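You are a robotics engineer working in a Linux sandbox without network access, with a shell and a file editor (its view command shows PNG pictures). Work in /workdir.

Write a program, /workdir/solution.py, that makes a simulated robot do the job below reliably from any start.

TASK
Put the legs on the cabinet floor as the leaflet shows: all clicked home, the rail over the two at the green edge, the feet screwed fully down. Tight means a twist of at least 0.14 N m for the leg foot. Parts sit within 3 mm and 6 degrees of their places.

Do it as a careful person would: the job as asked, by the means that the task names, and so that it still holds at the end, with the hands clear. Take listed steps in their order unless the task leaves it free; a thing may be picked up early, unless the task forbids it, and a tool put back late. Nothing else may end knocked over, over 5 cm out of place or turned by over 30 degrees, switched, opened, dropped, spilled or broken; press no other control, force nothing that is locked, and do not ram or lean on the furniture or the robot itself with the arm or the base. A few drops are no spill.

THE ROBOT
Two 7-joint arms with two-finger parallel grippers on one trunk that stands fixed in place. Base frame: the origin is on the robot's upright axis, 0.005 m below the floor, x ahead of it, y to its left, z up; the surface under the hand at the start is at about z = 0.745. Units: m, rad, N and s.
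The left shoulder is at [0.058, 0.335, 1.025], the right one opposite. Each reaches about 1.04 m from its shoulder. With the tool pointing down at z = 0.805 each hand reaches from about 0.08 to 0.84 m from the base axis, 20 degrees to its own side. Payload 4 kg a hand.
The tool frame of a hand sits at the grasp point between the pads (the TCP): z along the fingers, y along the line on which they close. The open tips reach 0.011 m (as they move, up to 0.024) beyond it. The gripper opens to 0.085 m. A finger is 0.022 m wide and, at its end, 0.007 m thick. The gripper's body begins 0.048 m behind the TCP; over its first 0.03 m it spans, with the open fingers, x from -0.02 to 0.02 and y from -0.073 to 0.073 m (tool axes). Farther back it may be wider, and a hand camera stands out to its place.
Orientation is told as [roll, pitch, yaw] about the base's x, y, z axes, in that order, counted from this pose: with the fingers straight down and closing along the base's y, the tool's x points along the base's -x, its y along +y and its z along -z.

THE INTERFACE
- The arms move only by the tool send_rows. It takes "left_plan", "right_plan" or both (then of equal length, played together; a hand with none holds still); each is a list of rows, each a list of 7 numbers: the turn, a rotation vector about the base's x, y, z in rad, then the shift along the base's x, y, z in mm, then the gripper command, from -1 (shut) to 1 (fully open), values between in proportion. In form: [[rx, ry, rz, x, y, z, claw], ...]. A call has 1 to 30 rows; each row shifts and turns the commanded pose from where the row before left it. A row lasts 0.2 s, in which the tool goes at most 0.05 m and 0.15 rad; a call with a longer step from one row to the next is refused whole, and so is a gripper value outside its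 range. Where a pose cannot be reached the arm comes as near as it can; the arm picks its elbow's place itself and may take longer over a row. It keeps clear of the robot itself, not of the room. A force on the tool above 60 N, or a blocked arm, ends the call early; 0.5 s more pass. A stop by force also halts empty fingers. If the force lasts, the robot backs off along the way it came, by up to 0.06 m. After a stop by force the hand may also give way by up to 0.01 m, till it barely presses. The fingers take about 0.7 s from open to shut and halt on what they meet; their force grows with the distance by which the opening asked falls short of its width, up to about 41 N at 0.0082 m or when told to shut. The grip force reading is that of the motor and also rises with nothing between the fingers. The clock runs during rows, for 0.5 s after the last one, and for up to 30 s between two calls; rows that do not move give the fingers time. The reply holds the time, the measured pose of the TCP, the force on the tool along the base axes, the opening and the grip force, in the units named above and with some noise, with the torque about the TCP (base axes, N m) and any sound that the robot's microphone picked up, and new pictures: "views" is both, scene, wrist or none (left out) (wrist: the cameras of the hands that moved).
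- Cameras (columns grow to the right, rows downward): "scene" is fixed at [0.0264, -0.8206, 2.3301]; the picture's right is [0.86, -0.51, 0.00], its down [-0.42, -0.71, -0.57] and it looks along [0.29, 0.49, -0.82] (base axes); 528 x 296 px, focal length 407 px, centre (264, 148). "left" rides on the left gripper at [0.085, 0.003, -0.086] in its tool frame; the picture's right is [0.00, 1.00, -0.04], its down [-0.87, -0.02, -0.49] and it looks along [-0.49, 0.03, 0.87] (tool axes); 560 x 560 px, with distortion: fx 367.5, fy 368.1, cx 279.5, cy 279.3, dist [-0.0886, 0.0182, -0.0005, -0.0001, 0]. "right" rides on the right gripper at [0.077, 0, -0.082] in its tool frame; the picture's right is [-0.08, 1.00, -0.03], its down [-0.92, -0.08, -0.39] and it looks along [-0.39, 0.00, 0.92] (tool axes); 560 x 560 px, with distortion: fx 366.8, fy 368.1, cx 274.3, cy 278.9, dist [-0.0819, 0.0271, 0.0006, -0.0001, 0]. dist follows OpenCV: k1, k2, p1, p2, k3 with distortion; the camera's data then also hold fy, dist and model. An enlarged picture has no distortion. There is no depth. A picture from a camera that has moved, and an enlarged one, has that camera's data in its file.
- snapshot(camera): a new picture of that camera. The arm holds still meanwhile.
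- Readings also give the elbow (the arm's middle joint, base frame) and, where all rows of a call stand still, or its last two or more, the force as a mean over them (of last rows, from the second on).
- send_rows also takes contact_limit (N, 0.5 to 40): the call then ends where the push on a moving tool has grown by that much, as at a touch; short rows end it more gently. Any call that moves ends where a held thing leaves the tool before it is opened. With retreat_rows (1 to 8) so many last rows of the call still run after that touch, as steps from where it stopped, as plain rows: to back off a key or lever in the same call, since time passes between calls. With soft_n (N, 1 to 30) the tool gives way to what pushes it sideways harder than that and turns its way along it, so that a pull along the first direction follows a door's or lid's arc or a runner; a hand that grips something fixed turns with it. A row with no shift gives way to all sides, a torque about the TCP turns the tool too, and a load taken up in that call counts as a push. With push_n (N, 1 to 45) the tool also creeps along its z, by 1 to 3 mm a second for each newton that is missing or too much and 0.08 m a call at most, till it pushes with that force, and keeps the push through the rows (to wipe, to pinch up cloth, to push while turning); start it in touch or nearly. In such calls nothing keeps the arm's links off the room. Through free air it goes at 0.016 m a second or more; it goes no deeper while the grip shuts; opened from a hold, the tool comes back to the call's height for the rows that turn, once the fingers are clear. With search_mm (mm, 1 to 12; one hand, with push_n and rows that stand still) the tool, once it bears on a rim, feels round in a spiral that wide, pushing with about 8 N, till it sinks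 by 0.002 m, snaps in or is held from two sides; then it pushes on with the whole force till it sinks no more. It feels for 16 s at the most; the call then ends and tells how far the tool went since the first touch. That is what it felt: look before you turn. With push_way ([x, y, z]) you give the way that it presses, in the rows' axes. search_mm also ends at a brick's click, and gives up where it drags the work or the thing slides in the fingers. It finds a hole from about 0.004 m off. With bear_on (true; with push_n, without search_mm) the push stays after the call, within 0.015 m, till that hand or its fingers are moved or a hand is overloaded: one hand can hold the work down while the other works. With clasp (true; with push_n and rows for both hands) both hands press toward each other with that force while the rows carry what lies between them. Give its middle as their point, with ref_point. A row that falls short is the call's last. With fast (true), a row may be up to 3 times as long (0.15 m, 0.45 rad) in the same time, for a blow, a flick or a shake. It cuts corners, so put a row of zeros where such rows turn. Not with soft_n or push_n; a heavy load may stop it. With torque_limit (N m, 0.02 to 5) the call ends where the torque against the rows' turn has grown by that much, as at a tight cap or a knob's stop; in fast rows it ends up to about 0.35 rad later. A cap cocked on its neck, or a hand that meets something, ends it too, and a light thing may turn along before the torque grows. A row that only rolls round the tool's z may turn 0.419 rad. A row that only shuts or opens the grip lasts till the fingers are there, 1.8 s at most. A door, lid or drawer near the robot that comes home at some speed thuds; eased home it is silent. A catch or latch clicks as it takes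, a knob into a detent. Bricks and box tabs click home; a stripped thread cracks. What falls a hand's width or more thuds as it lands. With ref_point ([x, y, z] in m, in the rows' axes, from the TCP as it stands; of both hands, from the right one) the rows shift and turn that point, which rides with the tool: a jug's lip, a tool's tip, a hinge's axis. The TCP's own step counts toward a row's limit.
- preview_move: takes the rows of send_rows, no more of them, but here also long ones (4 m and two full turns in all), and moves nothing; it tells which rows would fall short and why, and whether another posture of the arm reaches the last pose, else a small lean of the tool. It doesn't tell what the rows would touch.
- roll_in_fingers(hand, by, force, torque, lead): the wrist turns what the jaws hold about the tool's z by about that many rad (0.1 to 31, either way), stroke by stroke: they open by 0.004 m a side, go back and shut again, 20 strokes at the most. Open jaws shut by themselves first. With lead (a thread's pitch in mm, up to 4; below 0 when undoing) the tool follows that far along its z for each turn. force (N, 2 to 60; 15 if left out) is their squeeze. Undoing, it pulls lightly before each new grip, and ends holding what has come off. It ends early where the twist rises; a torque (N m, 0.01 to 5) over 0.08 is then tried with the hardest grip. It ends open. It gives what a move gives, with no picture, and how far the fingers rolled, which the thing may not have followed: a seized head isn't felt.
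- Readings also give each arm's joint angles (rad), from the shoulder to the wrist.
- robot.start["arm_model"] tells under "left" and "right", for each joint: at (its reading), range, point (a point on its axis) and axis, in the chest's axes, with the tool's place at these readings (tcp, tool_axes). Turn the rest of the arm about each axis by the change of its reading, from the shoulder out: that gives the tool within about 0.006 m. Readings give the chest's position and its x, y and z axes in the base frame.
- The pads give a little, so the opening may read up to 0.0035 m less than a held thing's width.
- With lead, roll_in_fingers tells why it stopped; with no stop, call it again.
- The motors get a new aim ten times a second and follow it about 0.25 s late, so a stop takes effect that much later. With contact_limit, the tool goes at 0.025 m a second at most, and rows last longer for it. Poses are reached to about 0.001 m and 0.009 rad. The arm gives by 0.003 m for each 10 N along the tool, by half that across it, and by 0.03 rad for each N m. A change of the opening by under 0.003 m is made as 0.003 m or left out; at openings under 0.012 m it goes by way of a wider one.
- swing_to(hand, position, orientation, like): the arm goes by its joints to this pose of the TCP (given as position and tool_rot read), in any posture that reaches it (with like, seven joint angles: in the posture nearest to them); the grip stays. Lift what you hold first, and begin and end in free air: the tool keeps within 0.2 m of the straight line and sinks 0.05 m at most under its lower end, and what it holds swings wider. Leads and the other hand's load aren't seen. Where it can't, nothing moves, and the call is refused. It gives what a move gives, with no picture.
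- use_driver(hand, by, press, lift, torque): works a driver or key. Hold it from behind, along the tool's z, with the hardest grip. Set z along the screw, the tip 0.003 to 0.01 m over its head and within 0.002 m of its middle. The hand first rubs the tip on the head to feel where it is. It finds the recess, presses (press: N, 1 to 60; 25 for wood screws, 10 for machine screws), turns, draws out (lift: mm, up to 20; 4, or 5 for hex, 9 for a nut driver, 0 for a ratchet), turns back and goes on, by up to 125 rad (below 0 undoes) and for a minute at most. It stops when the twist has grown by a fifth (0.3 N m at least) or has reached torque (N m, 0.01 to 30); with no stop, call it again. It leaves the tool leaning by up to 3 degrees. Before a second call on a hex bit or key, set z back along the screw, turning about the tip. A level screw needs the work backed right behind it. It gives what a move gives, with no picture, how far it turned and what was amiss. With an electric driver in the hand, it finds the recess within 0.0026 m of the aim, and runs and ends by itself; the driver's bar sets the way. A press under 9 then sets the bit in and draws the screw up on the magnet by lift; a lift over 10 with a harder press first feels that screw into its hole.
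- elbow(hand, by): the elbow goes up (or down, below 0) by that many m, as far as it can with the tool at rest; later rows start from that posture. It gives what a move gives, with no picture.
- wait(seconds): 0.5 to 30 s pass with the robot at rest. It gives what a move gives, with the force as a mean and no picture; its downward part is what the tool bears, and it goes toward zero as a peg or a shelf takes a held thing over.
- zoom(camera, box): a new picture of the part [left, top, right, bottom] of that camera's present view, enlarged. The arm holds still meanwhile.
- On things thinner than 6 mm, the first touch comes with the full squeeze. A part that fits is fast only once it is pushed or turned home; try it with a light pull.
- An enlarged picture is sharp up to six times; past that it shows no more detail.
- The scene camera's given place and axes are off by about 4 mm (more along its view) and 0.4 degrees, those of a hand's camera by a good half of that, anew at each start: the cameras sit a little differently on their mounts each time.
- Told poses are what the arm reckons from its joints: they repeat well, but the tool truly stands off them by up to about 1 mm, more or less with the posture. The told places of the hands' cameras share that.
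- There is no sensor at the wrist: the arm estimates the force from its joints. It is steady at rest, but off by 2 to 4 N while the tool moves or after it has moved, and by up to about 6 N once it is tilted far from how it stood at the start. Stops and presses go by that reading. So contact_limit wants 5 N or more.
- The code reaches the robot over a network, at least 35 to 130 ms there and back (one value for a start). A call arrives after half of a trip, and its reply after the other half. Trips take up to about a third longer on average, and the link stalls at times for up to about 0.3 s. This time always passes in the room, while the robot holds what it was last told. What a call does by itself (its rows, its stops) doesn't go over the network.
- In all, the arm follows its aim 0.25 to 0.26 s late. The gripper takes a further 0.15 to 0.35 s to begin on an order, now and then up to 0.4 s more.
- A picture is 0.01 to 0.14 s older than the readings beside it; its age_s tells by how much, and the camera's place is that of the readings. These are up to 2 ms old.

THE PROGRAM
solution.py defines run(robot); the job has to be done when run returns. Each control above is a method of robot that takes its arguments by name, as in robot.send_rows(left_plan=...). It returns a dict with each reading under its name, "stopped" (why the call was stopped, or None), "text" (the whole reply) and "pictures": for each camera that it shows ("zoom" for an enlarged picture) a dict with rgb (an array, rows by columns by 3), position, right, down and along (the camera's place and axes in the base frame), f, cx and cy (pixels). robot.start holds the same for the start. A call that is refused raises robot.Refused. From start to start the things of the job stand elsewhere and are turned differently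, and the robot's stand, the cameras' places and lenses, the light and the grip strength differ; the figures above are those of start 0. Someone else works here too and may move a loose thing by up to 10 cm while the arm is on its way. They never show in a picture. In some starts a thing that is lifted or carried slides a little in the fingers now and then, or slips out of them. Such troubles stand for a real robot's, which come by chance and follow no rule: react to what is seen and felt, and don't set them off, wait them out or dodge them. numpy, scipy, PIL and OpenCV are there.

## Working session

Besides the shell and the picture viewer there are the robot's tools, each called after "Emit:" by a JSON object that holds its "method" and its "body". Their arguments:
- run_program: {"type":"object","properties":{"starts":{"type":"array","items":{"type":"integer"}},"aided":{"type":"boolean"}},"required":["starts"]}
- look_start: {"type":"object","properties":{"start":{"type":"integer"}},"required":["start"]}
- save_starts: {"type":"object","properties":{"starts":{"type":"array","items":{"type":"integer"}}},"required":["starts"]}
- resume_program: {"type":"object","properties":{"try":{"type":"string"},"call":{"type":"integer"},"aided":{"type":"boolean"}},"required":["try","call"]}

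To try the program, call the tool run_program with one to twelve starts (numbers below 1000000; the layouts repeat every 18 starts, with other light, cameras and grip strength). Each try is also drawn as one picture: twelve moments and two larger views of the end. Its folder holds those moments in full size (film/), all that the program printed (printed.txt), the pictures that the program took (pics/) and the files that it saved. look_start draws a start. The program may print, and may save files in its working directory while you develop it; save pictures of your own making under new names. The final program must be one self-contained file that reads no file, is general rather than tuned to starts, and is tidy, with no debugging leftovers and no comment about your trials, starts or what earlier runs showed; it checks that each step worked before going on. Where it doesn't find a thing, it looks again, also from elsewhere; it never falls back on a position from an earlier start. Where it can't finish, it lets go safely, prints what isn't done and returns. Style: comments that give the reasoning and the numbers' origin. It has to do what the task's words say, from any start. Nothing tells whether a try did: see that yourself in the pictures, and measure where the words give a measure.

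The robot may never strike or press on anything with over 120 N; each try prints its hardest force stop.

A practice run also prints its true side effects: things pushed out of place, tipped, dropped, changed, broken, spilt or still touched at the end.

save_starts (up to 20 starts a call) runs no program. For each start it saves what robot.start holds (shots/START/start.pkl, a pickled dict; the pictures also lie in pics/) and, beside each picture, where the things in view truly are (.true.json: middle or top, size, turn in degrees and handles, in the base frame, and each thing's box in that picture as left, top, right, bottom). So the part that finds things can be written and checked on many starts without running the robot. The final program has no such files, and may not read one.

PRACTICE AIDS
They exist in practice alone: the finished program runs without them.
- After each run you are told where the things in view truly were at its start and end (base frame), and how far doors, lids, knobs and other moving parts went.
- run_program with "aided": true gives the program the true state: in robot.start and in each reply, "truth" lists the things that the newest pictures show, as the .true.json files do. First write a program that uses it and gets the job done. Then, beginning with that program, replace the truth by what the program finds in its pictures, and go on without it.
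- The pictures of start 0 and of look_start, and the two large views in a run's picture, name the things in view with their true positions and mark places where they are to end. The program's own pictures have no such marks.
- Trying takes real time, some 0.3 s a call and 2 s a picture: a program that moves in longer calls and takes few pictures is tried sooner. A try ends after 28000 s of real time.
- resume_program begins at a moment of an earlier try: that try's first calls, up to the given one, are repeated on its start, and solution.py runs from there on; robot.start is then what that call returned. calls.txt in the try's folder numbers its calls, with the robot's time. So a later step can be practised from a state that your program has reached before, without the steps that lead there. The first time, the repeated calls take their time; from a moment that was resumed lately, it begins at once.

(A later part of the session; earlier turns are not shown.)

Emit:
{"method": "run_program", "body": {"starts": [1004,1005,1006,1007,1008,1009,1010,1011,1012,1013,1014,1015]}}

```text
start 1004: the program ran to its end; ended at 1352 s after 556 calls; force stops 0; side effects: none; picture: runs/023_start1004/film.png
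truly, at the start (base frame, m): plinth rail middle [0.644, -0.518, 0.759], turned -169.0 degrees; knock-in leg holder middle [0.62, 0.303, 0.766], turned 84.0 degrees; knock-in leg holder middle [0.433, -0.323, 0.766], turned -80.0 degrees; knock-in leg holder middle [0.731, 0.146, 0.766], turned -92.0 degrees; knock-in leg holder middle [0.518, -0.331, 0.766], turned -94.0 degrees; cabinet leg middle [0.72, 0.306, 0.769], turned 101.0 degrees; cabinet leg middle [0.771, -0.281, 0.769], turned -105.0 degrees; cabinet leg middle [0.673, 0.432, 0.769], turned -30.0 degrees; cabinet leg middle [0.692, -0.406, 0.769], turned 85.0 degrees; leg foot middle [0.434, 0.441, 0.766], turned 62.0 degrees; leg foot middle [0.599, -0.277, 0.766], turned 173.0 degrees; leg foot middle [0.435, 0.257, 0.766], turned 99.0 degrees; leg foot middle [0.549, -0.435, 0.766], turned -101.0 degrees; cabinet floor panel middle [0.532, -0.018, 0.76], turned -87.0 degrees; leaflet middle [0.894, 0.102, 0.878], turned -85.0 degrees
truly, at the end (base frame, m): plinth rail middle [0.44, -0.021, 0.848], turned -87.0 degrees; knock-in leg holder middle [0.445, -0.15, 0.776], turned 92.0 degrees; knock-in leg holder middle [0.434, 0.107, 0.776], turned -88.0 degrees; knock-in leg holder middle [0.619, 0.115, 0.776], turned -88.0 degrees; knock-in leg holder middle [0.63, -0.142, 0.776], turned -88.0 degrees; cabinet leg middle [0.445, -0.15, 0.827], turned 43.0 degrees; cabinet leg middle [0.434, 0.107, 0.827], turned -152.0 degrees; cabinet leg middle [0.619, 0.115, 0.827], turned 69.0 degrees; cabinet leg middle [0.63, -0.142, 0.827], turned -53.0 degrees; leg foot middle [0.619, 0.115, 0.878], turned 161.0 degrees; leg foot middle [0.445, -0.15, 0.878], turned -14.0 degrees; leg foot middle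 [0.434, 0.107, 0.878], turned -126.0 degrees; leg foot middle [0.63, -0.142, 0.878], turned 77.0 degrees
Looking again, because the leg slipped out of the fingers.
All parts are home and the feet are tight.

start 1005: the program ran to its end; ended at 1372 s after 561 calls; force stops 0; side effects: none; picture: runs/023_start1005/film.png
truly, at the start (base frame, m): plinth rail middle [0.538, -0.492, 0.746], turned 19.0 degrees; knock-in leg holder middle [0.541, 0.256, 0.752], turned 96.0 degrees; knock-in leg holder middle [0.632, 0.262, 0.752], turned 38.0 degrees; knock-in leg holder middle [0.762, -0.371, 0.752], turned -50.0 degrees; knock-in leg holder middle [0.509, -0.332, 0.752], turned 73.0 degrees; cabinet leg middle [0.824, 0.222, 0.755], turned 62.0 degrees; cabinet leg middle [0.695, -0.311, 0.755], turned -98.0 degrees; cabinet leg middle [0.609, 0.367, 0.755], turned -67.0 degrees; cabinet leg middle [0.88, -0.357, 0.755], turned -81.0 degrees; leg foot middle [0.484, 0.352, 0.752], turned 68.0 degrees; leg foot middle [0.699, 0.218, 0.752], turned -137.0 degrees; leg foot middle [0.419, -0.362, 0.752], turned 131.0 degrees; leg foot middle [0.605, -0.301, 0.752], turned 34.0 degrees; cabinet floor panel middle [0.566, -0.051, 0.746], turned -100.0 degrees
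truly, at the end (base frame, m): plinth rail middle [0.475, -0.016, 0.826], turned 73.0 degrees; knock-in leg holder middle [0.441, -0.127, 0.761], turned 73.0 degrees; knock-in leg holder middle [0.67, 0.046, 0.761], turned 73.0 degrees; knock-in leg holder middle [0.51, 0.096, 0.761], turned 73.0 degrees; knock-in leg holder middle [0.601, -0.177, 0.761], turned 73.0 degrees; cabinet leg middle [0.67, 0.046, 0.808], turned 80.0 degrees; cabinet leg middle [0.441, -0.127, 0.808], turned 116.0 degrees; cabinet leg middle [0.601, -0.176, 0.808], turned -167.0 degrees; cabinet leg middle [0.51, 0.096, 0.808], turned 149.0 degrees; leg foot middle [0.51, 0.096, 0.854], turned 136.0 degrees; leg foot middle [0.67, 0.046, 0.854], turned -59.0 degrees; leg foot middle [0.441, -0.127, 0.854], turned -89.0 degrees; leg foot middle [0.601, -0.176, 0.854], turned 149.0 degrees
Looking again, because the fingers missed the holder.
All parts are home and the feet are tight.

start 1006: the program ran to its end; ended at 1278 s after 507 calls; force stops 0; side effects: none; picture: runs/023_start1006/film.png
truly, at the start (base frame, m): plinth rail middle [0.603, -0.463, 0.757], turned 19.0 degrees; knock-in leg holder middle [0.463, 0.487, 0.764], turned 74.0 degrees; knock-in leg holder middle [0.446, -0.298, 0.764], turned -15.0 degrees; knock-in leg holder middle [0.583, 0.271, 0.764], turned -52.0 degrees; knock-in leg holder middle [0.417, 0.276, 0.764], turned 37.0 degrees; cabinet leg middle [0.716, 0.24, 0.767], turned -52.0 degrees; cabinet leg middle [0.818, -0.213, 0.767], turned -166.0 degrees; cabinet leg middle [0.741, 0.403, 0.767], turned 92.0 degrees; cabinet leg middle [0.834, -0.353, 0.767], turned 75.0 degrees; leg foot middle [0.571, -0.33, 0.764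], turned -64.0 degrees; leg foot middle [0.65, -0.267, 0.764], turned -77.0 degrees; leg foot middle [0.376, 0.395, 0.764], turned 4.0 degrees; leg foot middle [0.723, -0.339, 0.764], turned -79.0 degrees; cabinet floor panel middle [0.572, -0.021, 0.757], turned -86.0 degrees
truly, at the end (base frame, m): plinth rail middle [0.475, -0.028, 0.849], turned 95.0 degrees; knock-in leg holder middle [0.486, -0.164, 0.774], turned -86.0 degrees; knock-in leg holder middle [0.465, 0.106, 0.774], turned 94.0 degrees; knock-in leg holder middle [0.659, 0.121, 0.774], turned -86.0 degrees; knock-in leg holder middle [0.68, -0.149, 0.774], turned -86.0 degrees; cabinet leg middle [0.68, -0.149, 0.828], turned 180.0 degrees; cabinet leg middle [0.465, 0.106, 0.828], turned -102.0 degrees; cabinet leg middle [0.659, 0.121, 0.828], turned 87.0 degrees; cabinet leg middle [0.486, -0.164, 0.828], turned -37.0 degrees; leg foot middle [0.486, -0.164, 0.881], turned 130.0 degrees; leg foot middle [0.465, 0.106, 0.881], turned -172.0 degrees; leg foot middle [0.659, 0.121, 0.881], turned 74.0 degrees; leg foot middle [0.68, -0.149, 0.881], turned 109.0 degrees
All parts are home and the feet are tight.

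start 1007: the program ran to its end; ended at 1232 s after 491 calls; force stops 0; side effects: none; picture: runs/023_start1007/film.png
truly, at the start (base frame, m): plinth rail middle [0.61, -0.53, 0.748], turned 25.0 degrees; knock-in leg holder middle [0.523, 0.304, 0.755], turned -11.0 degrees; knock-in leg holder middle [0.438, -0.307, 0.755], turned -109.0 degrees; knock-in leg holder middle [0.708, -0.356, 0.755], turned -160.0 degrees; knock-in leg holder middle [0.487, 0.413, 0.755], turned -88.0 degrees; cabinet leg middle [0.675, 0.229, 0.759], turned 49.0 degrees; cabinet leg middle [0.905, -0.32, 0.759], turned -103.0 degrees; cabinet leg middle [0.744, 0.349, 0.759], turned -11.0 degrees; cabinet leg middle [0.844, -0.3, 0.792], turned -96.0 degrees; leg foot middle [0.567, -0.304, 0.755], turned -2.0 degrees; leg foot middle [0.565, 0.21, 0.755], turned -173.0 degrees; leg foot middle [0.622, 0.368, 0.755], turned 83.0 degrees; leg foot middle [0.574, -0.41, 0.755], turned -88.0 degrees; cabinet floor panel middle [0.597, -0.043, 0.749], turned -95.0 degrees
truly, at the end (base frame, m): plinth rail middle [0.504, -0.034, 0.838], turned 85.0 degrees; knock-in leg holder middle [0.493, -0.165, 0.765], turned -95.0 degrees; knock-in leg holder middle [0.703, 0.079, 0.765], turned -95.0 degrees; knock-in leg holder middle [0.68, -0.181, 0.765], turned -95.0 degrees; knock-in leg holder middle [0.515, 0.095, 0.765], turned -95.0 degrees; cabinet leg middle [0.703, 0.079, 0.817], turned -119.0 degrees; cabinet leg middle [0.515, 0.095, 0.817], turned -90.0 degrees; cabinet leg middle [0.493, -0.165, 0.817], turned 39.0 degrees; cabinet leg middle [0.68, -0.181, 0.817], turned -152.0 degrees; leg foot middle [0.68, -0.181, 0.869], turned 148.0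 degrees; leg foot middle [0.515, 0.095, 0.869], turned -76.0 degrees; leg foot middle [0.703, 0.079, 0.869], turned -109.0 degrees; leg foot middle [0.493, -0.165, 0.869], turned 95.0 degrees
All parts are home and the feet are tight.

start 1008: the program ran to its end; ended at 1591 s after 777 calls; force stops 0; side effects: none; picture: runs/023_start1008/film.png
truly, at the start (base frame, m): plinth rail middle [0.587, -0.36, 0.755], turned 177.0 degrees; knock-in leg holder middle [0.593, -0.097, 0.761], turned -74.0 degrees; knock-in leg holder middle [0.452, -0.17, 0.761], turned -23.0 degrees; knock-in leg holder middle [0.579, 0.592, 0.761], turned -55.0 degrees; knock-in leg holder middle [0.474, 0.431, 0.761], turned -87.0 degrees; cabinet leg middle [0.746, 0.481, 0.765], turned -178.0 degrees; cabinet leg middle [0.712, -0.068, 0.796], turned -75.0 degrees; cabinet leg middle [0.592, 0.467, 0.765], turned 37.0 degrees; cabinet leg middle [0.834, -0.13, 0.765], turned -23.0 degrees; leg foot middle [0.559, -0.203, 0.761], turned 117.0 degrees; leg foot middle [0.365, 0.441, 0.761], turned -82.0 degrees; leg foot middle [0.403, 0.564, 0.761], turned 22.0 degrees; leg foot middle [0.719, -0.197, 0.761], turned -176.0 degrees; cabinet floor panel middle [0.551, 0.15, 0.755], turned -86.0 degrees; leaflet middle [0.864, 0.192, 0.872], turned -81.0 degrees
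truly, at the end (base frame, m): plinth rail middle [0.464, 0.143, 0.84], turned -86.0 degrees; knock-in leg holder middle [0.648, 0.035, 0.771], turned -86.0 degrees; knock-in leg holder middle [0.472, 0.021, 0.771], turned -86.0 degrees; knock-in leg holder middle [0.629, 0.28, 0.772], turned -86.0 degrees; knock-in leg holder middle [0.453, 0.266, 0.772], turned -86.0 degrees; cabinet leg middle [0.472, 0.022, 0.82], turned -53.0 degrees; cabinet leg middle [0.629, 0.28, 0.82], turned 157.0 degrees; cabinet leg middle [0.648, 0.035, 0.82], turned 164.0 degrees; cabinet leg middle [0.454, 0.265, 0.82], turned -41.0 degrees; leg foot middle [0.559, -0.203, 0.761], turned 117.0 degrees; leg foot middle [0.365, 0.441, 0.761], turned -82.0 degrees; leg foot middle [0.629, 0.281, 0.869], turned -69.0 degrees; leg foot middle [0.455, 0.263, 0.877], turned -145.0 degrees
Looking again, because the foot does not sit at its place.
Looking again, because the foot does not sit at its place.
Looking again, because the foot does not sit at its place.
Looking again, because the foot does not sit at its place.
Looking again, because the foot does not sit at its place.
Looking again, because the foot does not sit at its place.
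Looking again, because the foot does not sit at its place.
Looking again, because the foot does not sit at its place.
Not done: the foot at (-125, -90) mm from the panel's middle.
Not done: the foot at (125, -90) mm from the panel's middle.
Not done: the foot at (125, 90) mm from the panel's middle.
Not done: the last check at (-125, -90) mm from the panel's middle.
Not done: the last check at (125, -90) mm from the panel's middle.
Not done: the last check at (-125, 90) mm from the panel's middle.
Not done: the last check at (125, 90) mm from the panel's middle.

start 1009: the program ran to its end; ended at 1237 s after 508 calls; force stops 0; side effects: none; picture: runs/023_start1009/film.png
truly, at the start (base frame, m): plinth rail middle [0.564, -0.431, 0.749], turned -6.0 degrees; knock-in leg holder middle [0.784, -0.325, 0.756], turned -66.0 degrees; knock-in leg holder middle [0.418, -0.25, 0.756], turned 173.0 degrees; knock-in leg holder middle [0.684, 0.327, 0.756], turned -62.0 degrees; knock-in leg holder middle [0.804, 0.416, 0.756], turned 126.0 degrees; cabinet leg middle [0.826, 0.274, 0.76], turned -134.0 degrees; cabinet leg middle [0.745, -0.175, 0.759], turned 97.0 degrees; cabinet leg middle [0.565, 0.391, 0.76], turned 174.0 degrees; cabinet leg middle [0.663, -0.298, 0.794], turned -75.0 degrees; leg foot middle [0.405, 0.473, 0.756], turned 168.0 degrees; leg foot middle [0.574, -0.324, 0.756], turned 129.0 degrees; leg foot middle [0.433, 0.377, 0.756], turned 62.0 degrees; leg foot middle [0.527, -0.233, 0.756], turned 18.0 degrees; cabinet floor panel middle [0.557, 0.034, 0.75], turned -92.0 degrees
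truly, at the end (base frame, m): plinth rail middle [0.462, 0.036, 0.84], turned 89.0 degrees; knock-in leg holder middle [0.648, -0.102, 0.767], turned -92.0 degrees; knock-in leg holder middle [0.466, 0.169, 0.767], turned -92.0 degrees; knock-in leg holder middle [0.657, 0.163, 0.767], turned -92.0 degrees; knock-in leg holder middle [0.458, -0.096, 0.767], turned 88.0 degrees; cabinet leg middle [0.458, -0.096, 0.819], turned 150.0 degrees; cabinet leg middle [0.466, 0.169, 0.819], turned -36.0 degrees; cabinet leg middle [0.657, 0.163, 0.819], turned 76.0 degrees; cabinet leg middle [0.648, -0.102, 0.819], turned -55.0 degrees; leg foot middle [0.466, 0.169, 0.872], turned -39.0 degrees; leg foot middle [0.648, -0.102, 0.872], turned -20.0 degrees; leg foot middle [0.458, -0.096, 0.872], turned -173.0 degrees; leg foot middle [0.657, 0.163, 0.872], turned -116.0 degrees
All parts are home and the feet are tight.

start 1010: the program ran to its end; ended at 1214 s after 483 calls; force stops 0; side effects: none; picture: runs/023_start1010/film.png
truly, at the start (base frame, m): plinth rail middle [0.54, -0.532, 0.759], turned -23.0 degrees; knock-in leg holder middle [0.597, 0.297, 0.765], turned 149.0 degrees; knock-in leg holder middle [0.504, -0.645, 0.765], turned -69.0 degrees; knock-in leg holder middle [0.486, 0.303, 0.765], turned 90.0 degrees; knock-in leg holder middle [0.546, 0.193, 0.765], turned -12.0 degrees; cabinet leg middle [0.836, 0.128, 0.768], turned 42.0 degrees; cabinet leg middle [0.727, -0.373, 0.768], turned 159.0 degrees; cabinet leg middle [0.726, 0.204, 0.768], turned 111.0 degrees; cabinet leg middle [0.787, -0.47, 0.768], turned -18.0 degrees; leg foot middle [0.445, 0.201, 0.765], turned 11.0 degrees; leg foot middle [0.629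, -0.394, 0.765], turned -87.0 degrees; leg foot middle [0.504, -0.379, 0.765], turned -107.0 degrees; leg foot middle [0.44, -0.414, 0.765], turned 34.0 degrees; cabinet floor panel middle [0.566, -0.122, 0.759], turned -93.0 degrees
truly, at the end (base frame, m): plinth rail middle [0.478, -0.116, 0.843], turned 87.0 degrees; knock-in leg holder middle [0.663, -0.005, 0.775], turned 87.0 degrees; knock-in leg holder middle [0.471, -0.24, 0.775], turned -93.0 degrees; knock-in leg holder middle [0.486, 0.006, 0.775], turned 87.0 degrees; knock-in leg holder middle [0.648, -0.25, 0.775], turned -93.0 degrees; cabinet leg middle [0.648, -0.25, 0.824], turned 112.0 degrees; cabinet leg middle [0.486, 0.006, 0.824], turned 101.0 degrees; cabinet leg middle [0.663, -0.005, 0.824], turned 60.0 degrees; cabinet leg middle [0.471, -0.24, 0.824], turned -52.0 degrees; leg foot middle [0.648, -0.25, 0.873], turned 50.0 degrees; leg foot middle [0.471, -0.24, 0.873], turned 5.0 degrees; leg foot middle [0.486, 0.006, 0.873], turned 15.0 degrees; leg foot middle [0.663, -0.005, 0.873], turned 49.0 degrees
All parts are home and the feet are tight.

start 1011: the program ran to its end; ended at 1378 s after 497 calls; force stops 0; side effects: none; picture: runs/023_start1011/film.png
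truly, at the start (base frame, m): plinth rail middle [0.587, -0.459, 0.757], turned 179.0 degrees; knock-in leg holder middle [0.841, -0.296, 0.764], turned 68.0 degrees; knock-in leg holder middle [0.442, -0.237, 0.764], turned 88.0 degrees; knock-in leg holder middle [0.639, 0.355, 0.764], turned -77.0 degrees; knock-in leg holder middle [0.669, -0.193, 0.764], turned -175.0 degrees; cabinet leg middle [0.726, 0.347, 0.768], turned -88.0 degrees; cabinet leg middle [0.844, -0.166, 0.768], turned 39.0 degrees; cabinet leg middle [0.697, 0.456, 0.768], turned 14.0 degrees; cabinet leg middle [0.689, -0.285, 0.768], turned -15.0 degrees; leg foot middle [0.515, 0.496, 0.764], turned 5.0 degrees; leg foot middle [0.56, -0.196, 0.764], turned -103.0 degrees; leg foot middle [0.538, 0.369, 0.764], turned -85.0 degrees; leg foot middle [0.448, 0.401, 0.764], turned 84.0 degrees; cabinet floor panel middle [0.584, 0.086, 0.758], turned -88.0 degrees
truly, at the end (base frame, m): plinth rail middle [0.491, 0.083, 0.846], turned -88.0 degrees; knock-in leg holder middle [0.496, -0.047, 0.774], turned -88.0 degrees; knock-in leg holder middle [0.682, -0.041, 0.774], turned 92.0 degrees; knock-in leg holder middle [0.673, 0.218, 0.774], turned -88.0 degrees; knock-in leg holder middle [0.487, 0.211, 0.774], turned -88.0 degrees; cabinet leg middle [0.487, 0.211, 0.825], turned 32.0 degrees; cabinet leg middle [0.682, -0.041, 0.825], turned 146.0 degrees; cabinet leg middle [0.496, -0.047, 0.825], turned -125.0 degrees; cabinet leg middle [0.673, 0.218, 0.825], turned -123.0 degrees; leg foot middle [0.673, 0.218, 0.877], turned 122.0 degrees; leg foot middle [0.682, -0.041, 0.877], turned 57.0 degrees; leg foot middle [0.487, 0.211, 0.877], turned 50.0 degrees; leg foot middle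 [0.496, -0.047, 0.877], turned 173.0 degrees
All parts are home and the feet are tight.

start 1012: the program ran to its end; ended at 1562 s after 660 calls; force stops 0; side effects: none; picture: runs/023_start1012/film.png
truly, at the start (base frame, m): plinth rail middle [0.518, -0.616, 0.752], turned -41.0 degrees; knock-in leg holder middle [0.453, 0.206, 0.759], turned -55.0 degrees; knock-in leg holder middle [0.627, 0.181, 0.759], turned -122.0 degrees; knock-in leg holder middle [0.496, 0.401, 0.759], turned 159.0 degrees; knock-in leg holder middle [0.544, -0.433, 0.759], turned -85.0 degrees; cabinet leg middle [0.547, 0.18, 0.762], turned -75.0 degrees; cabinet leg middle [0.746, -0.345, 0.762], turned -146.0 degrees; cabinet leg middle [0.793, 0.278, 0.762], turned -104.0 degrees; cabinet leg middle [0.745, -0.465, 0.762], turned 50.0 degrees; leg foot middle [0.727, 0.184, 0.759], turned 41.0 degrees; leg foot middle [0.618, -0.381, 0.759], turned 3.0 degrees; leg foot middle [0.447, -0.411, 0.759], turned 179.0 degrees; leg foot middle [0.651, -0.457, 0.759], turned -10.0 degrees; cabinet floor panel middle [0.543, -0.113, 0.753], turned -94.0 degrees
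truly, at the end (base frame, m): plinth rail middle [0.455, -0.107, 0.836], turned 86.0 degrees; knock-in leg holder middle [0.622, -0.24, 0.769], turned -94.0 degrees; knock-in leg holder middle [0.638, 0.002, 0.769], turned -94.0 degrees; knock-in leg holder middle [0.464, 0.014, 0.769], turned 86.0 degrees; knock-in leg holder middle [0.447, -0.228, 0.769], turned -94.0 degrees; cabinet leg middle [0.622, -0.24, 0.817], turned 180.0 degrees; cabinet leg middle [0.638, 0.002, 0.817], turned 75.0 degrees; cabinet leg middle [0.464, 0.014, 0.817], turned -131.0 degrees; cabinet leg middle [0.447, -0.228, 0.817], turned 119.0 degrees; leg foot middle [0.447, -0.228, 0.865], turned 171.0 degrees; leg foot middle [0.622, -0.24, 0.865], turned -174.0 degrees; leg foot middle [0.464, 0.014, 0.865], turned 48.0 degrees
Looking again, because the leg does not sit at its place.
Looking again, because the fingers missed the foot.
All parts are home and the feet are tight.

start 1013: the program ran to its end; ended at 1306 s after 496 calls; force stops 0; side effects: none; picture: runs/023_start1013/film.png
truly, at the start (base frame, m): plinth rail middle [0.672, -0.428, 0.756], turned 170.0 degrees; knock-in leg holder middle [0.463, 0.376, 0.763], turned 60.0 degrees; knock-in leg holder middle [0.46, -0.288, 0.763], turned 25.0 degrees; knock-in leg holder middle [0.574, 0.396, 0.763], turned 70.0 degrees; knock-in leg holder middle [0.803, 0.391, 0.763], turned -120.0 degrees; cabinet leg middle [0.743, 0.239, 0.767], turned 168.0 degrees; cabinet leg middle [0.809, -0.202, 0.766], turned -90.0 degrees; cabinet leg middle [0.682, 0.335, 0.766], turned -86.0 degrees; cabinet leg middle [0.75, -0.316, 0.798], turned -96.0 degrees; leg foot middle [0.402, 0.5, 0.763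], turned 149.0 degrees; leg foot middle [0.706, -0.244, 0.763], turned -76.0 degrees; leg foot middle [0.565, -0.192, 0.763], turned -169.0 degrees; leg foot middle [0.566, -0.324, 0.763], turned 163.0 degrees; cabinet floor panel middle [0.566, 0.043, 0.757], turned -84.0 degrees
truly, at the end (base frame, m): plinth rail middle [0.477, 0.034, 0.842], turned -84.0 degrees; knock-in leg holder middle [0.464, 0.157, 0.773], turned 96.0 degrees; knock-in leg holder middle [0.668, -0.072, 0.773], turned 96.0 degrees; knock-in leg holder middle [0.642, 0.175, 0.773], turned 96.0 degrees; knock-in leg holder middle [0.49, -0.09, 0.773], turned -84.0 degrees; cabinet leg middle [0.49, -0.09, 0.822], turned 134.0 degrees; cabinet leg middle [0.464, 0.157, 0.822], turned -23.0 degrees; cabinet leg middle [0.642, 0.175, 0.822], turned 103.0 degrees; cabinet leg middle [0.668, -0.072, 0.822], turned -77.0 degrees; leg foot middle [0.642, 0.175, 0.871], turned -164.0 degrees; leg foot middle [0.464, 0.157, 0.871], turned 46.0 degrees; leg foot middle [0.49, -0.09, 0.871], turned -116.0 degrees; leg foot middle [0.668, -0.072, 0.871], turned -92.0 degrees
All parts are home and the feet are tight.

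start 1014: the program ran to its end; ended at 1300 s after 508 calls; force stops 0; side effects: none; picture: runs/023_start1014/film.png
truly, at the start (base frame, m): plinth rail middle [0.702, -0.458, 0.749], turned -8.0 degrees; knock-in leg holder middle [0.419, 0.302, 0.756], turned 103.0 degrees; knock-in leg holder middle [0.647, 0.418, 0.756], turned 114.0 degrees; knock-in leg holder middle [0.666, -0.375, 0.756], turned -173.0 degrees; knock-in leg holder middle [0.456, -0.496, 0.756], turned -23.0 degrees; cabinet leg middle [0.829, 0.293, 0.759], turned 166.0 degrees; cabinet leg middle [0.744, -0.275, 0.759], turned 12.0 degrees; cabinet leg middle [0.699, 0.281, 0.759], turned -179.0 degrees; cabinet leg middle [0.792, -0.393, 0.791], turned -96.0 degrees; leg foot middle [0.406, 0.447, 0.756], turned 67.0 degrees; leg foot middle [0.558, 0.222, 0.756], turned -92.0 degrees; leg foot middle [0.458, -0.34, 0.756], turned -174.0 degrees; leg foot middle [0.892, -0.312, 0.756], turned 16.0 degrees; cabinet floor panel middle [0.588, -0.043, 0.75], turned -87.0 degrees; leaflet middle [0.896, 0.016, 0.87], turned -90.0 degrees
truly, at the end (base frame, m): plinth rail middle [0.5, -0.047, 0.834], turned 93.0 degrees; knock-in leg holder middle [0.684, -0.161, 0.766], turned 93.0 degrees; knock-in leg holder middle [0.671, 0.085, 0.766], turned 93.0 degrees; knock-in leg holder middle [0.506, -0.171, 0.766], turned -87.0 degrees; knock-in leg holder middle [0.493, 0.075, 0.766], turned 93.0 degrees; cabinet leg middle [0.493, 0.075, 0.815], turned 17.0 degrees; cabinet leg middle [0.671, 0.085, 0.815], turned 158.0 degrees; cabinet leg middle [0.506, -0.171, 0.815], turned 52.0 degrees; cabinet leg middle [0.684, -0.161, 0.815], turned -136.0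 degrees; leg foot middle [0.506, -0.171, 0.864], turned 154.0 degrees; leg foot middle [0.671, 0.085, 0.864], turned -54.0 degrees; leg foot middle [0.493, 0.075, 0.864], turned 70.0 degrees
All parts are home and the feet are tight.

start 1015: the program ran to its end; ended at 1310 s after 494 calls; force stops 0; side effects: none; picture: runs/023_start1015/film.png
truly, at the start (base frame, m): plinth rail middle [0.535, -0.467, 0.749], turned 168.0 degrees; knock-in leg holder middle [0.645, 0.504, 0.756], turned -156.0 degrees; knock-in leg holder middle [0.405, -0.228, 0.756], turned -89.0 degrees; knock-in leg holder middle [0.624, 0.31, 0.756], turned -29.0 degrees; knock-in leg holder middle [0.46, 0.367, 0.756], turned -1.0 degrees; cabinet leg middle [0.799, 0.299, 0.76], turned -160.0 degrees; cabinet leg middle [0.807, -0.257, 0.76], turned -16.0 degrees; cabinet leg middle [0.699, 0.376, 0.76], turned 90.0 degrees; cabinet leg middle [0.8, -0.375, 0.76], turned 87.0 degrees; leg foot middle [0.445, 0.472, 0.756], turned -17.0 degrees; leg foot middle [0.706, -0.227, 0.756], turned -118.0 degrees; leg foot middle [0.503, -0.286, 0.756], turned 97.0 degrees; leg foot middle [0.602, -0.237, 0.756], turned -99.0 degrees; cabinet floor panel middle [0.572, 0.037, 0.75], turned -93.0 degrees
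truly, at the end (base frame, m): plinth rail middle [0.476, 0.042, 0.842], turned -92.0 degrees; knock-in leg holder middle [0.47, -0.092, 0.767], turned 87.0 degrees; knock-in leg holder middle [0.675, 0.167, 0.767], turned -93.0 degrees; knock-in leg holder middle [0.663, -0.1, 0.767], turned -93.0 degrees; knock-in leg holder middle [0.482, 0.176, 0.767], turned -93.0 degrees; cabinet leg middle [0.47, -0.092, 0.82], turned 121.0 degrees; cabinet leg middle [0.482, 0.176, 0.82], turned -43.0 degrees; cabinet leg middle [0.675, 0.167, 0.82], turned -114.0 degrees; cabinet leg middle [0.663, -0.1, 0.82], turned -89.0 degrees; leg foot middle [0.675, 0.167, 0.873], turned -49.0 degrees; leg foot middle [0.482, 0.176, 0.873], turned -40.0 degrees; leg foot middle [0.47, -0.092, 0.873], turned 131.0 degrees; leg foot middle [0.663, -0.1, 0.873], turned -55.0 degrees
All parts are home and the feet are tight.
```

```bash
cd /workdir && ls && ls runs | tail -20 && wc -l src/*.py solution.py && diff solution.py tmp/final_v1.py && echo same
```

```text
build.py
lg
lg2
lib0.py
pics
runs
shots
solution.py
src
start0
tmp
022_start42
022_start43
022_start44
022_start45
022_start46
022_start47
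022_start48
022_start49
023_start1004
023_start1005
023_start1006
023_start1007
023_start1008
023_start1009
023_start1010
023_start1011
023_start1012
023_start1013
023_start1014
023_start1015
   112 src/00_head.py
   168 src/10_shapes.py
   359 src/20_vision.py
   242 src/30_motion.py
   313 src/40_bench.py
   261 src/50_plan.py
   438 src/60_job.py
    83 src/90_debug.py
  1865 solution.py
  3841 total
same
```

```bash
cd /workdir && cat src/60_job.py
```

```text
# ---------------------------------------------------------------- the job

TABLE_MIDDLE = np.array([0.56, 0.0, 0.76])  # where to look first: mid reach, on the table
HIGH = 0.97  # a hand at this height passes over all but the leaflet
# N; enough to start a part into its site, too little to shift it in the fingers.
NUDGE = {"holder": 30, "leg": 10, "rail": 10, "foot": 10}
PUSH = 45  # N; the most that a push fit takes
TIGHT = 0.14  # N m, as the task asks
# When to give up: the job has some 25 steps if nothing goes wrong.
MOST_STEPS, MOST_MISHAPS, MOST_IN_A_ROW = 150, 30, 8


class Job:
    """The steps of the work, their checks, and the way back from a mishap."""

    def __init__(self, robot):
        self.link = Link(robot)
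        self.hands = [Hand(self.link, name) for name in ("left", "right")]
        self.bench = self.planner = None
        self.proven = set()  # sites that have passed the last check

    # Moving about

    def park(self, hand):
        """By a planned way if there is one, else straight up and over."""
        if apart(hand.pose(), hand.rest) > 0.01:
            way = self.planner and self.planner.way(hand, hand.pose(), hand.rest, hand.gap())
            if way:
                hand.follow(way)
            elif hand.pose()[2, 3] < HIGH:
                hand.follow(hand.route(hand.pose(), hand.rest, HIGH, False)[0], contact_limit=15)
            hand.swing(hand.rest)

    def take_turn(self, hand):
        """Only one hand is over the table at a time."""
        for other in self.hands:
            if other is not hand:
                self.park(other)

    def travel(self, hand, goal):
        self.take_turn(hand)
        way = self.planner.way(hand, hand.pose(), goal, hand.gap(), hand.load)
        if way is None and hand.load is None:
            self.park(hand)
            way = self.planner.way(hand, hand.pose(), goal, hand.gap())
        if way is None:
            raise Mishap(f"the {hand.name} hand finds no clear way")
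        hand.move(*way)

    def look_from(self, hand, tool):
        self.take_turn(hand)
        hand.move(*itertools.chain(*hand.route(hand.pose(), tool, HIGH, False)))
        return hand.look()

    # Looking round

    def panel_views(self, hand, middle):
        """Views of the panel from five sides: (distance, turn, outward lean)."""
        outward = unit((middle - hand.shoulder) * (1, 1, 0))
        return [self.look_from(hand, hand.viewpoint(middle, distance, turn, outward * lean))
                for distance, turn, lean in ((0.38, -2.4, 0), (0.38, -1.2, 0.4), (0.33, 0, 0),
                                             (0.38, 1.2, -0.4), (0.38, 2.4, 0))]

    def side_views(self, hand, middle, offset):
        """Six overlapping views of the table on a hand's side of the panel."""
        targets = [np.array([x + offset, middle[1] + hand.side * (y - abs(offset)), middle[2]])
                   for x, y in ((0.45, 0.3), (0.65, 0.3), (0.85, 0.3),
                                (0.85, 0.52), (0.65, 0.52), (0.45, 0.52))]
        return [self.look_from(hand, hand.viewpoint(target, 0.41)) for target in targets]

    def first_sight(self):
        """Look about till the panel's holes show. Returns its rough pose and scale."""
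        hand = self.hands[0]
        for x, y in ((0, 0), (0, 0.17), (0, -0.17), (0.12, 0), (-0.1, 0), (0, 0.34), (0, -0.3)):
            view = self.look_from(hand, hand.viewpoint(TABLE_MIDDLE + (x, y, 0), 0.45))
            found = match_hole_pattern(view, TABLE_MIDDLE[2])
            if found:
                return found
        raise Mishap("the panel is not to be seen")

    def feel_height(self, hand, point):
        """The height at which the shut fingertips touch the panel at a point. Cameras
        that point down can't tell their own offset along the tool from this height."""
        tool = tool_pose(point + UP * tip_reach(0), hand.bearing(point) + np.pi)
        self.take_turn(hand)
        hand.set_gap(0)
        hand.move(*itertools.chain(*hand.route(hand.pose(), rise(0.012) @ tool, HIGH, False)))
        touched = hand.follow([rise(z) @ tool for z in np.arange(0.011, -0.012, -MM)],
                              contact_limit=TOUCH)
        height = hand.pose()[2, 3] - tip_reach(0)
        note("feel", hand.name, height, point[2], hand.read("contact_force"))
        hand.move(hand.leaned(rise(0.15) @ tool, spare=0.015))
        hand.set_gap(FULL_GAP)
        if not touched:
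            raise Mishap("the panel is not where it was seen")
        return height

    def get_bearings(self):
        """Calibrate on the panel, then survey the table."""
        for hand in self.hands:
            self.park(hand)
        panel, scale = self.first_sight()
        views, close_views = [], []
        for hand in self.hands:
            views += self.panel_views(hand, panel[:3, 3])
            panel, scale, _ = calibrate(views, panel, scale, height_doubt=1)
            # A second distance tells the kit's scale from the camera's offset along its view.
            close_views += [self.look_from(hand, hand.viewpoint(site, 0.21))
                            for site in apply(panel, HOLES.reshape(4, 4, 3).mean(1) * scale)]
        panel[2, 3] = np.mean([self.feel_height(hand, panel[:3, 3]) for hand in self.hands[::-1]])
        panel, scale, corrections = calibrate(views + close_views, panel, scale, 0.1 * MM)
        note("panel", panel[:3, 3], rotvec_of(panel)[2] / DEG, scale, [c[:3, 3] / MM for c in corrections.values()])
        for hand in self.hands:
            hand.correction = corrections[hand.name]
        for view in views:
            view.correct(corrections[view.hand_name])
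        self.bench = Bench(panel, scale, views)
        self.planner = Planner(self.bench, self.hands)
        self.survey(views)

    def survey(self, panel_views=(), attempt=0):
        """Find everything anew; each further attempt looks from a little elsewhere."""
        bench, views = self.bench, list(panel_views)
        for hand in self.hands:
            if not panel_views:
                views += self.panel_views(hand, bench.panel.pose[:3, 3])
            views += self.side_views(hand, bench.panel.pose[:3, 3], (0, 0.05, -0.05)[attempt % 3])
        note_views("survey", views, bench)
        if not panel_views:
            bench.find_panel(views)
        bench.find_leaflet(views)
        bench.find_placed(views)
        bench.find_parts(views)
        note_parts(bench)

    # Taking and leaving

    def reach(self, hand, tool, grip, kind):
        """Bring the fingers from before a part to its two sides."""
        hand.set_gap(grip.opening)
        way = [hand.leaned(tool @ rise(-back), tool[:3, 3]) for back in (HOVER - 0.01, 0.03, 0)]
        hand.follow(way, contact_limit=TOUCH + 3)
        note("grasp", (hand.pose() - tool)[:3, 3] / MM)
        if apart(hand.pose(), tool) > 4 * MM:
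            raise Mishap(f"the fingers met something on their way to the {kind}")
        hand.settle(way[-1])

    def shut(self, hand, grip, kind):
        hand.set_gap(0)
        note("gap", hand.gap(), grip.width, hand.read("contact_force"))
        if not -6 * MM < hand.gap() - grip.width < 3 * MM:  # the pads give by up to 3.5 mm
            raise Mishap(f"the fingers missed the {kind}")

    def let_go(self, hand):
        """Open the fingers, draw them back, and open them fully."""
        hand.load = None
        hand.set_gap(hand.gap() + 2 * EASY.play)
        tool = hand.pose()
        hand.follow([hand.leaned(tool @ rise(-back), tool[:3, 3]) for back in (0.01, 0.03, HOVER)])
        hand.set_gap(FULL_GAP)

    def look_at_load(self, hand, view):
        """See how the part sits in the fingers. Most likely as it did before; else it
        has slid down or turned between the pads, but stays centred between them."""
        tool, held = hand.pose(), hand.held()
        pads = tool @ rise(tip_reach(hand.gap()) - EASY.depth)
        # How far it may be off, along and about the tool's axes.
        firm = [0.7 * MM, 0.7 * MM, 0.5 * MM, 0.3 * DEG, 0.3 * DEG, 1 * DEG]
        slid = [3 * MM, 0.7 * MM, 3 * MM, 1 * DEG, 5 * DEG, 3 * DEG]
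        slides = [0 * UP] + [way * far * MM for far in (6, 12, 18) for way in (-UP, tool[:3, 2])]
        guesses = [(held.at(frame(slide) @ pads @ pitch(turn * DEG) @ inv(pads) @ held.pose), slid)
                   for slide in slides for turn in (0, -7, 7, -14, 14)]
        share, seen = best_fit([view], [(held, firm)] + guesses, pads, margin=0.1)
        note_load(hand, view, held, seen, share, pads, firm, slid)
        if share < FOUND:
            raise Mishap(f"the {held.kind} does not sit right in the fingers")
        hand.load = seen.at(inv(tool) @ seen.pose)

    def aim(self, hand, goal):
        """The tool pose that brings the load to a goal; a round part may be at any turn."""
        held = hand.held().pose
        if goal.kind in ROUND:
            motion = (frame(goal.pose[:3, 3], shortest_turn(held[:3, 2], goal.pose[:3, 2]))
                      @ frame(-held[:3, 3]))
        else:
            motion = goal.pose @ inv(held)
        return motion @ hand.pose()

    def lower(self, hand, goal, entry):
        """Lower the load from over its goal till it rests."""
        tool = self.aim(hand, goal)
        first, *rest = (hand.leaned(rise(lift) @ tool, goal.pose[:3, 3] + UP * lift)
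                        for lift in np.linspace(entry + 6 * MM, -4 * MM, 4))
        hand.move(rise(0.015) @ first, first)
        hand.settle(first)
        hand.follow(rest, contact_limit=TOUCH)
        note("lower", (hand.pose() - tool)[:3, 3] / MM, hand.read("contact_force"), self.link.sounds)

    def set_down(self, hand):
        """After a mishap: put the load on a free spot, else on what is under it."""
        held = hand.held()
        grip = self.planner.grip(ZONES[held.kind][0])._replace(pose=inv(hand.load.pose))
        plans = self.planner.resting_plans([Plan(0, hand, held, grip, hand.pose())], SNUG)
        plan = next(filter(self.planner.can_carry, sorted(plans, key=cost_of)), None)
        if plan:
            self.travel(hand, self.planner.before_goal(plan))
        hand.follow([rise(self.bench.table - hand.held().lowest()) @ hand.pose()],
                    contact_limit=TOUCH)

    # The steps

    def bring(self, plan):
        """Bring a part to its site, or a step nearer to it."""
        hand, part, kind, bench = plan.hand, plan.part, plan.part.kind, self.bench
        note("PLAN", self.link.readings["time"], hand.name, kind, part.middle(), "slant", plan.grip.slant / DEG, "to", plan.site or plan.goal.middle(), "cost", plan.cost)
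        self.travel(hand, self.planner.before_part(plan))
        motion = bench.look_again(hand.look(), part)
        part.pose = motion @ part.pose
        if apart(motion @ plan.start, plan.start) > 5 * MM or norm(rotvec_of(motion)) > 5 * DEG:
            return  # it has moved, so the plan is made again
        self.reach(hand, motion @ plan.start, plan.grip, kind)
        self.shut(hand, plan.grip, kind)
        hand.load = part.at(inv(hand.pose()) @ motion @ plan.start @ inv(plan.grip.pose))
        bench.loose.remove(part)
        self.link.sounds.clear()
        self.travel(hand, self.planner.before_goal(plan))
        if plan.site:
            self.insert(plan)
        else:
            self.look_at_load(hand, hand.look())
            self.lower(hand, plan.goal, 5 * MM)
            self.let_go(hand)
            bench.loose.append(plan.goal)
            if kind != "leg" and plan.goal.tilt() > DEG:  # it may have tipped on
                self.survey()

    def enter(self, plan):
        """One try at putting the load into its site. Returns whether it went in."""
        hand, kind, bench = plan.hand, plan.part.kind, self.bench
        entry = ENTRY[kind] * bench.scale * MM
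        view = hand.look()
        self.look_at_load(hand, view)
        note_picture("site", view, [bench.panel, *bench.mounted()])
        bench.track_panel([view.without([hand.held()])])
        goal = bench.seat(kind, plan.site)
        goal.pose = goal.pose @ spin(np.pi * (goal.pose[:3, 0] @ plan.goal.pose[:3, 0] < 0))

        def is_in():
            note("short", (hand.held().pose[2, 3] - goal.pose[2, 3]) / MM)
            lift = hand.held().pose[2, 3] - goal.pose[2, 3]
            return lift < SUNK[kind] * bench.scale * MM or self.link.heard_click()

        self.lower(hand, goal, entry)
        if not is_in():  # on a chamfer, it slides in by itself
            hand.push(NUDGE[kind], soft_n=SOFT)
            hand.ease_off(1)
        if not is_in():  # on the rim, it has to be felt in
            hand.push(NUDGE[kind], search_mm=5)
            hand.ease_off(1)
        if is_in():
            return True
        hand.move(hand.leaned(rise(0.02) @ hand.pose()), self.planner.before_goal(plan))
        return False

    def insert(self, plan):
        """Put the load into its site, and press it home if the grip is fit for that."""
        hand, kind = plan.hand, plan.part.kind
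        if not any(self.enter(plan) for _ in range(3)):
            raise Mishap(f"the {kind} does not go into its place")
        self.bench.placed.add((kind, plan.site))
        if kind in ("holder", "leg") and abs(plan.grip.slant) < MOST_SLANT["holder"]:
            self.press(hand)
            self.leave(hand, kind, plan.site)
        else:
            self.let_go(hand)

    def press(self, hand):
        """Push down till a click is heard; without one, end with 8 N to spare."""
        for _ in range(3):
            hand.push(PUSH, soft_n=SOFT)
            if self.link.heard_click():
                hand.ease_off(1)
                return
        hand.ease_off(8)

    def turn_foot(self, hand, torque):
        """Turn a foot on till the twist has risen to torque. Returns how far."""
        rolled = 0
        for _ in range(3):  # a call makes 2.5 turns, and the thread has under 4
            reply = self.link.call("roll_in_fingers", hand=hand.name, by=31, torque=torque,
                                   lead=THREAD_PITCH * self.bench.scale)
            note("screw", reply["stopped"], reply.get("fingers rolled"), hand.pose()[:3, 3], hand.read("torque"), self.link.sounds)
            rolled += reply.get("fingers rolled", 0)
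            if "torque asked" in (reply["stopped"] or ""):
                return rolled
        raise Mishap("the foot has not come tight")

    def screw(self, hand, lift):
        """Screw down a foot that stands lift over its seat, and try it once more. The
        twist is read to 0.07 N m; much more than that over TIGHT turns the panel along."""
        lead = THREAD_PITCH * self.bench.scale
        rolled = self.turn_foot(hand, TIGHT + 0.08)
        if lift - rolled / (2 * np.pi) * lead * MM > 4 * MM:  # tight, with too few turns made
            self.link.call("roll_in_fingers", hand=hand.name, by=-rolled - 2 * np.pi, lead=-lead,
                           torque=2 * TIGHT)
            raise Mishap("the foot was cocked on its thread")
        if self.turn_foot(hand, TIGHT + 0.04) > 0.3:  # rad; far more than arm and pads give
            raise Mishap("the foot was not tight yet")

    def leave(self, hand, kind, site):
        """Let go of a part that felt or sounded fast, and look from 3 cm aside whether
        it is down. A picture is a coarse gauge of height; the last check is by touch."""
        self.let_go(hand)
        hand.follow([hand.leaned(hand.pose() @ frame((0.03, 0, 0)), spare=0.01)])
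        lift = self.bench.look_at_site(hand.look(), kind, site)[2]
        if lift > 3.5 * MM:
            raise Mishap(f"the {kind} stands {lift / MM:.0f} mm over its seat")
        self.bench.fast.add((kind, site))

    def touch_top(self, plan, part):
        """Set the shut fingertips on a part's top, from over it."""
        hand, tool = plan.hand, plan.start.copy()
        tool[:3, 3] = np.append(part.middle()[:2], part.highest() + tip_reach(0))
        hand.set_gap(0)
        hand.follow([hand.leaned(rise(z) @ tool) for z in (0.03, 0.01, -0.006)],
                    contact_limit=TOUCH)

    def leave_top(self, hand, kind, site):
        """Take the fingertips off a part's top, whose height tells whether it is home."""
        lift = hand.pose()[2, 3] - tip_reach(0) - self.bench.seat(kind, site).highest()
        note("TOP", hand.name, kind, site, lift / MM)
        self.let_go(hand)
        if abs(lift) > 2.5 * MM:  # just inside the task's 3 mm
            raise Mishap(f"the {kind} stands {lift / MM:.0f} mm off its height")
        self.bench.fast.add((kind, site))

    def finish(self, kind, site):
        """Make a part fast that sits at its site, from straight above: a hand that
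        leans by 2 degrees as it turns a foot levers the holder out."""
        seat = self.bench.seat(kind, site)
        plan = self.planner.top_grip(seat)
        hand = plan.hand
        note("FINISH", self.link.readings["time"], hand.name, kind, site)
        self.travel(hand, self.planner.before_part(plan))
        if kind == "rail":  # it only has to rest on the legs' collars
            self.touch_top(plan, seat)
            self.leave_top(hand, kind, site)
            return
        shift = self.bench.look_at_site(hand.look(), kind, site)
        shift += self.bench.seat(kind, site).middle() - seat.middle()
        self.reach(hand, frame(shift) @ plan.start, plan.grip, kind)
        if kind == "foot":
            self.screw(hand, shift[2])
        else:
            self.link.sounds.clear()
            self.shut(hand, plan.grip, kind)
            if shift[2] > (SUNK[kind] + 2) * MM:  # it may stand on the rim
                hand.push(NUDGE[kind], search_mm=5)
                hand.ease_off(1)
            self.press(hand)
        self.leave(hand, kind, site)

    def prove(self, site):
        """Press on a finished leg's foot, which sets all under it home again should
        the later work have stirred it, and feel whether its height is right."""
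        plan = self.planner.top_grip(self.bench.seat("foot", site))
        hand = plan.hand
        self.travel(hand, self.planner.before_part(plan))
        self.bench.fast.remove(("foot", site))
        shift = self.bench.look_at_site(hand.look(), "foot", site)
        foot = self.bench.seat("foot", site)
        self.touch_top(plan, foot.at(frame(shift * (1, 1, 0)) @ foot.pose))
        self.link.sounds.clear()
        self.press(hand)
        self.leave_top(hand, "foot", site)
        self.proven.add(site)

    # The course of the work

    def undone(self):
        steps = [(kind, site) for kind in ORDER for site in PLACES[kind]
                 if self.bench is None or (kind, site) not in self.bench.fast]
        return steps + [("last check", site) for site in SITES if site not in self.proven]

    def step(self):
        kind, site = self.undone()[0]
        waiting = self.bench.placed - self.bench.fast
        if waiting:
            self.finish(*min(waiting))
        elif kind in ORDER:
            self.bring(self.planner.next_plan(kind))
        else:
            self.prove(site)

    def clear_hands(self):
        """Put down, let go and park. Each is tried even if the one before fails."""
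        holding = [hand for hand in self.hands if hand.load is not None and hand.gap() > EMPTY_GAP]
        narrowed = [hand for hand in self.hands if hand.claw < 1]
        for action, hands in ((self.set_down, holding), (self.let_go, narrowed),
                              (self.park, self.hands)):
            for hand in hands:
                try:
                    action(hand)
                except Mishap as mishap:
                    print(f"While clearing the {hand.name} hand: {mishap}.")

    def work(self):
        mishaps, in_a_row, upset = 0, 0, False
        for _ in range(MOST_STEPS):
            left = len(self.undone())
            if not left or mishaps >= MOST_MISHAPS or in_a_row >= MOST_IN_A_ROW:
                break
            try:
                if upset:
                    self.clear_hands()
                if self.bench is None:
                    self.get_bearings()
                elif upset:
                    self.survey(attempt=in_a_row - 1)
                upset = False
                self.planner.whim = 0.5 * max(in_a_row - 1, 0)
                self.step()
                note_state(self)
            except (Mishap, ValueError, cv2.error) as mishap:  # the last two: a fit broke down
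                print(f"Looking again, because {mishap}.")
                mishaps, in_a_row, upset = mishaps + 1, in_a_row + 1, True
            if len(self.undone()) < left:
                in_a_row = 0
        self.clear_hands()


def run(robot):
    job = Job(robot)
    job.work()
    for kind, (x, y) in job.undone():
        print(f"Not done: the {kind} at ({x}, {y}) mm from the panel's middle.")
    if not job.undone():
        print("All parts are home and the feet are tight.")
```

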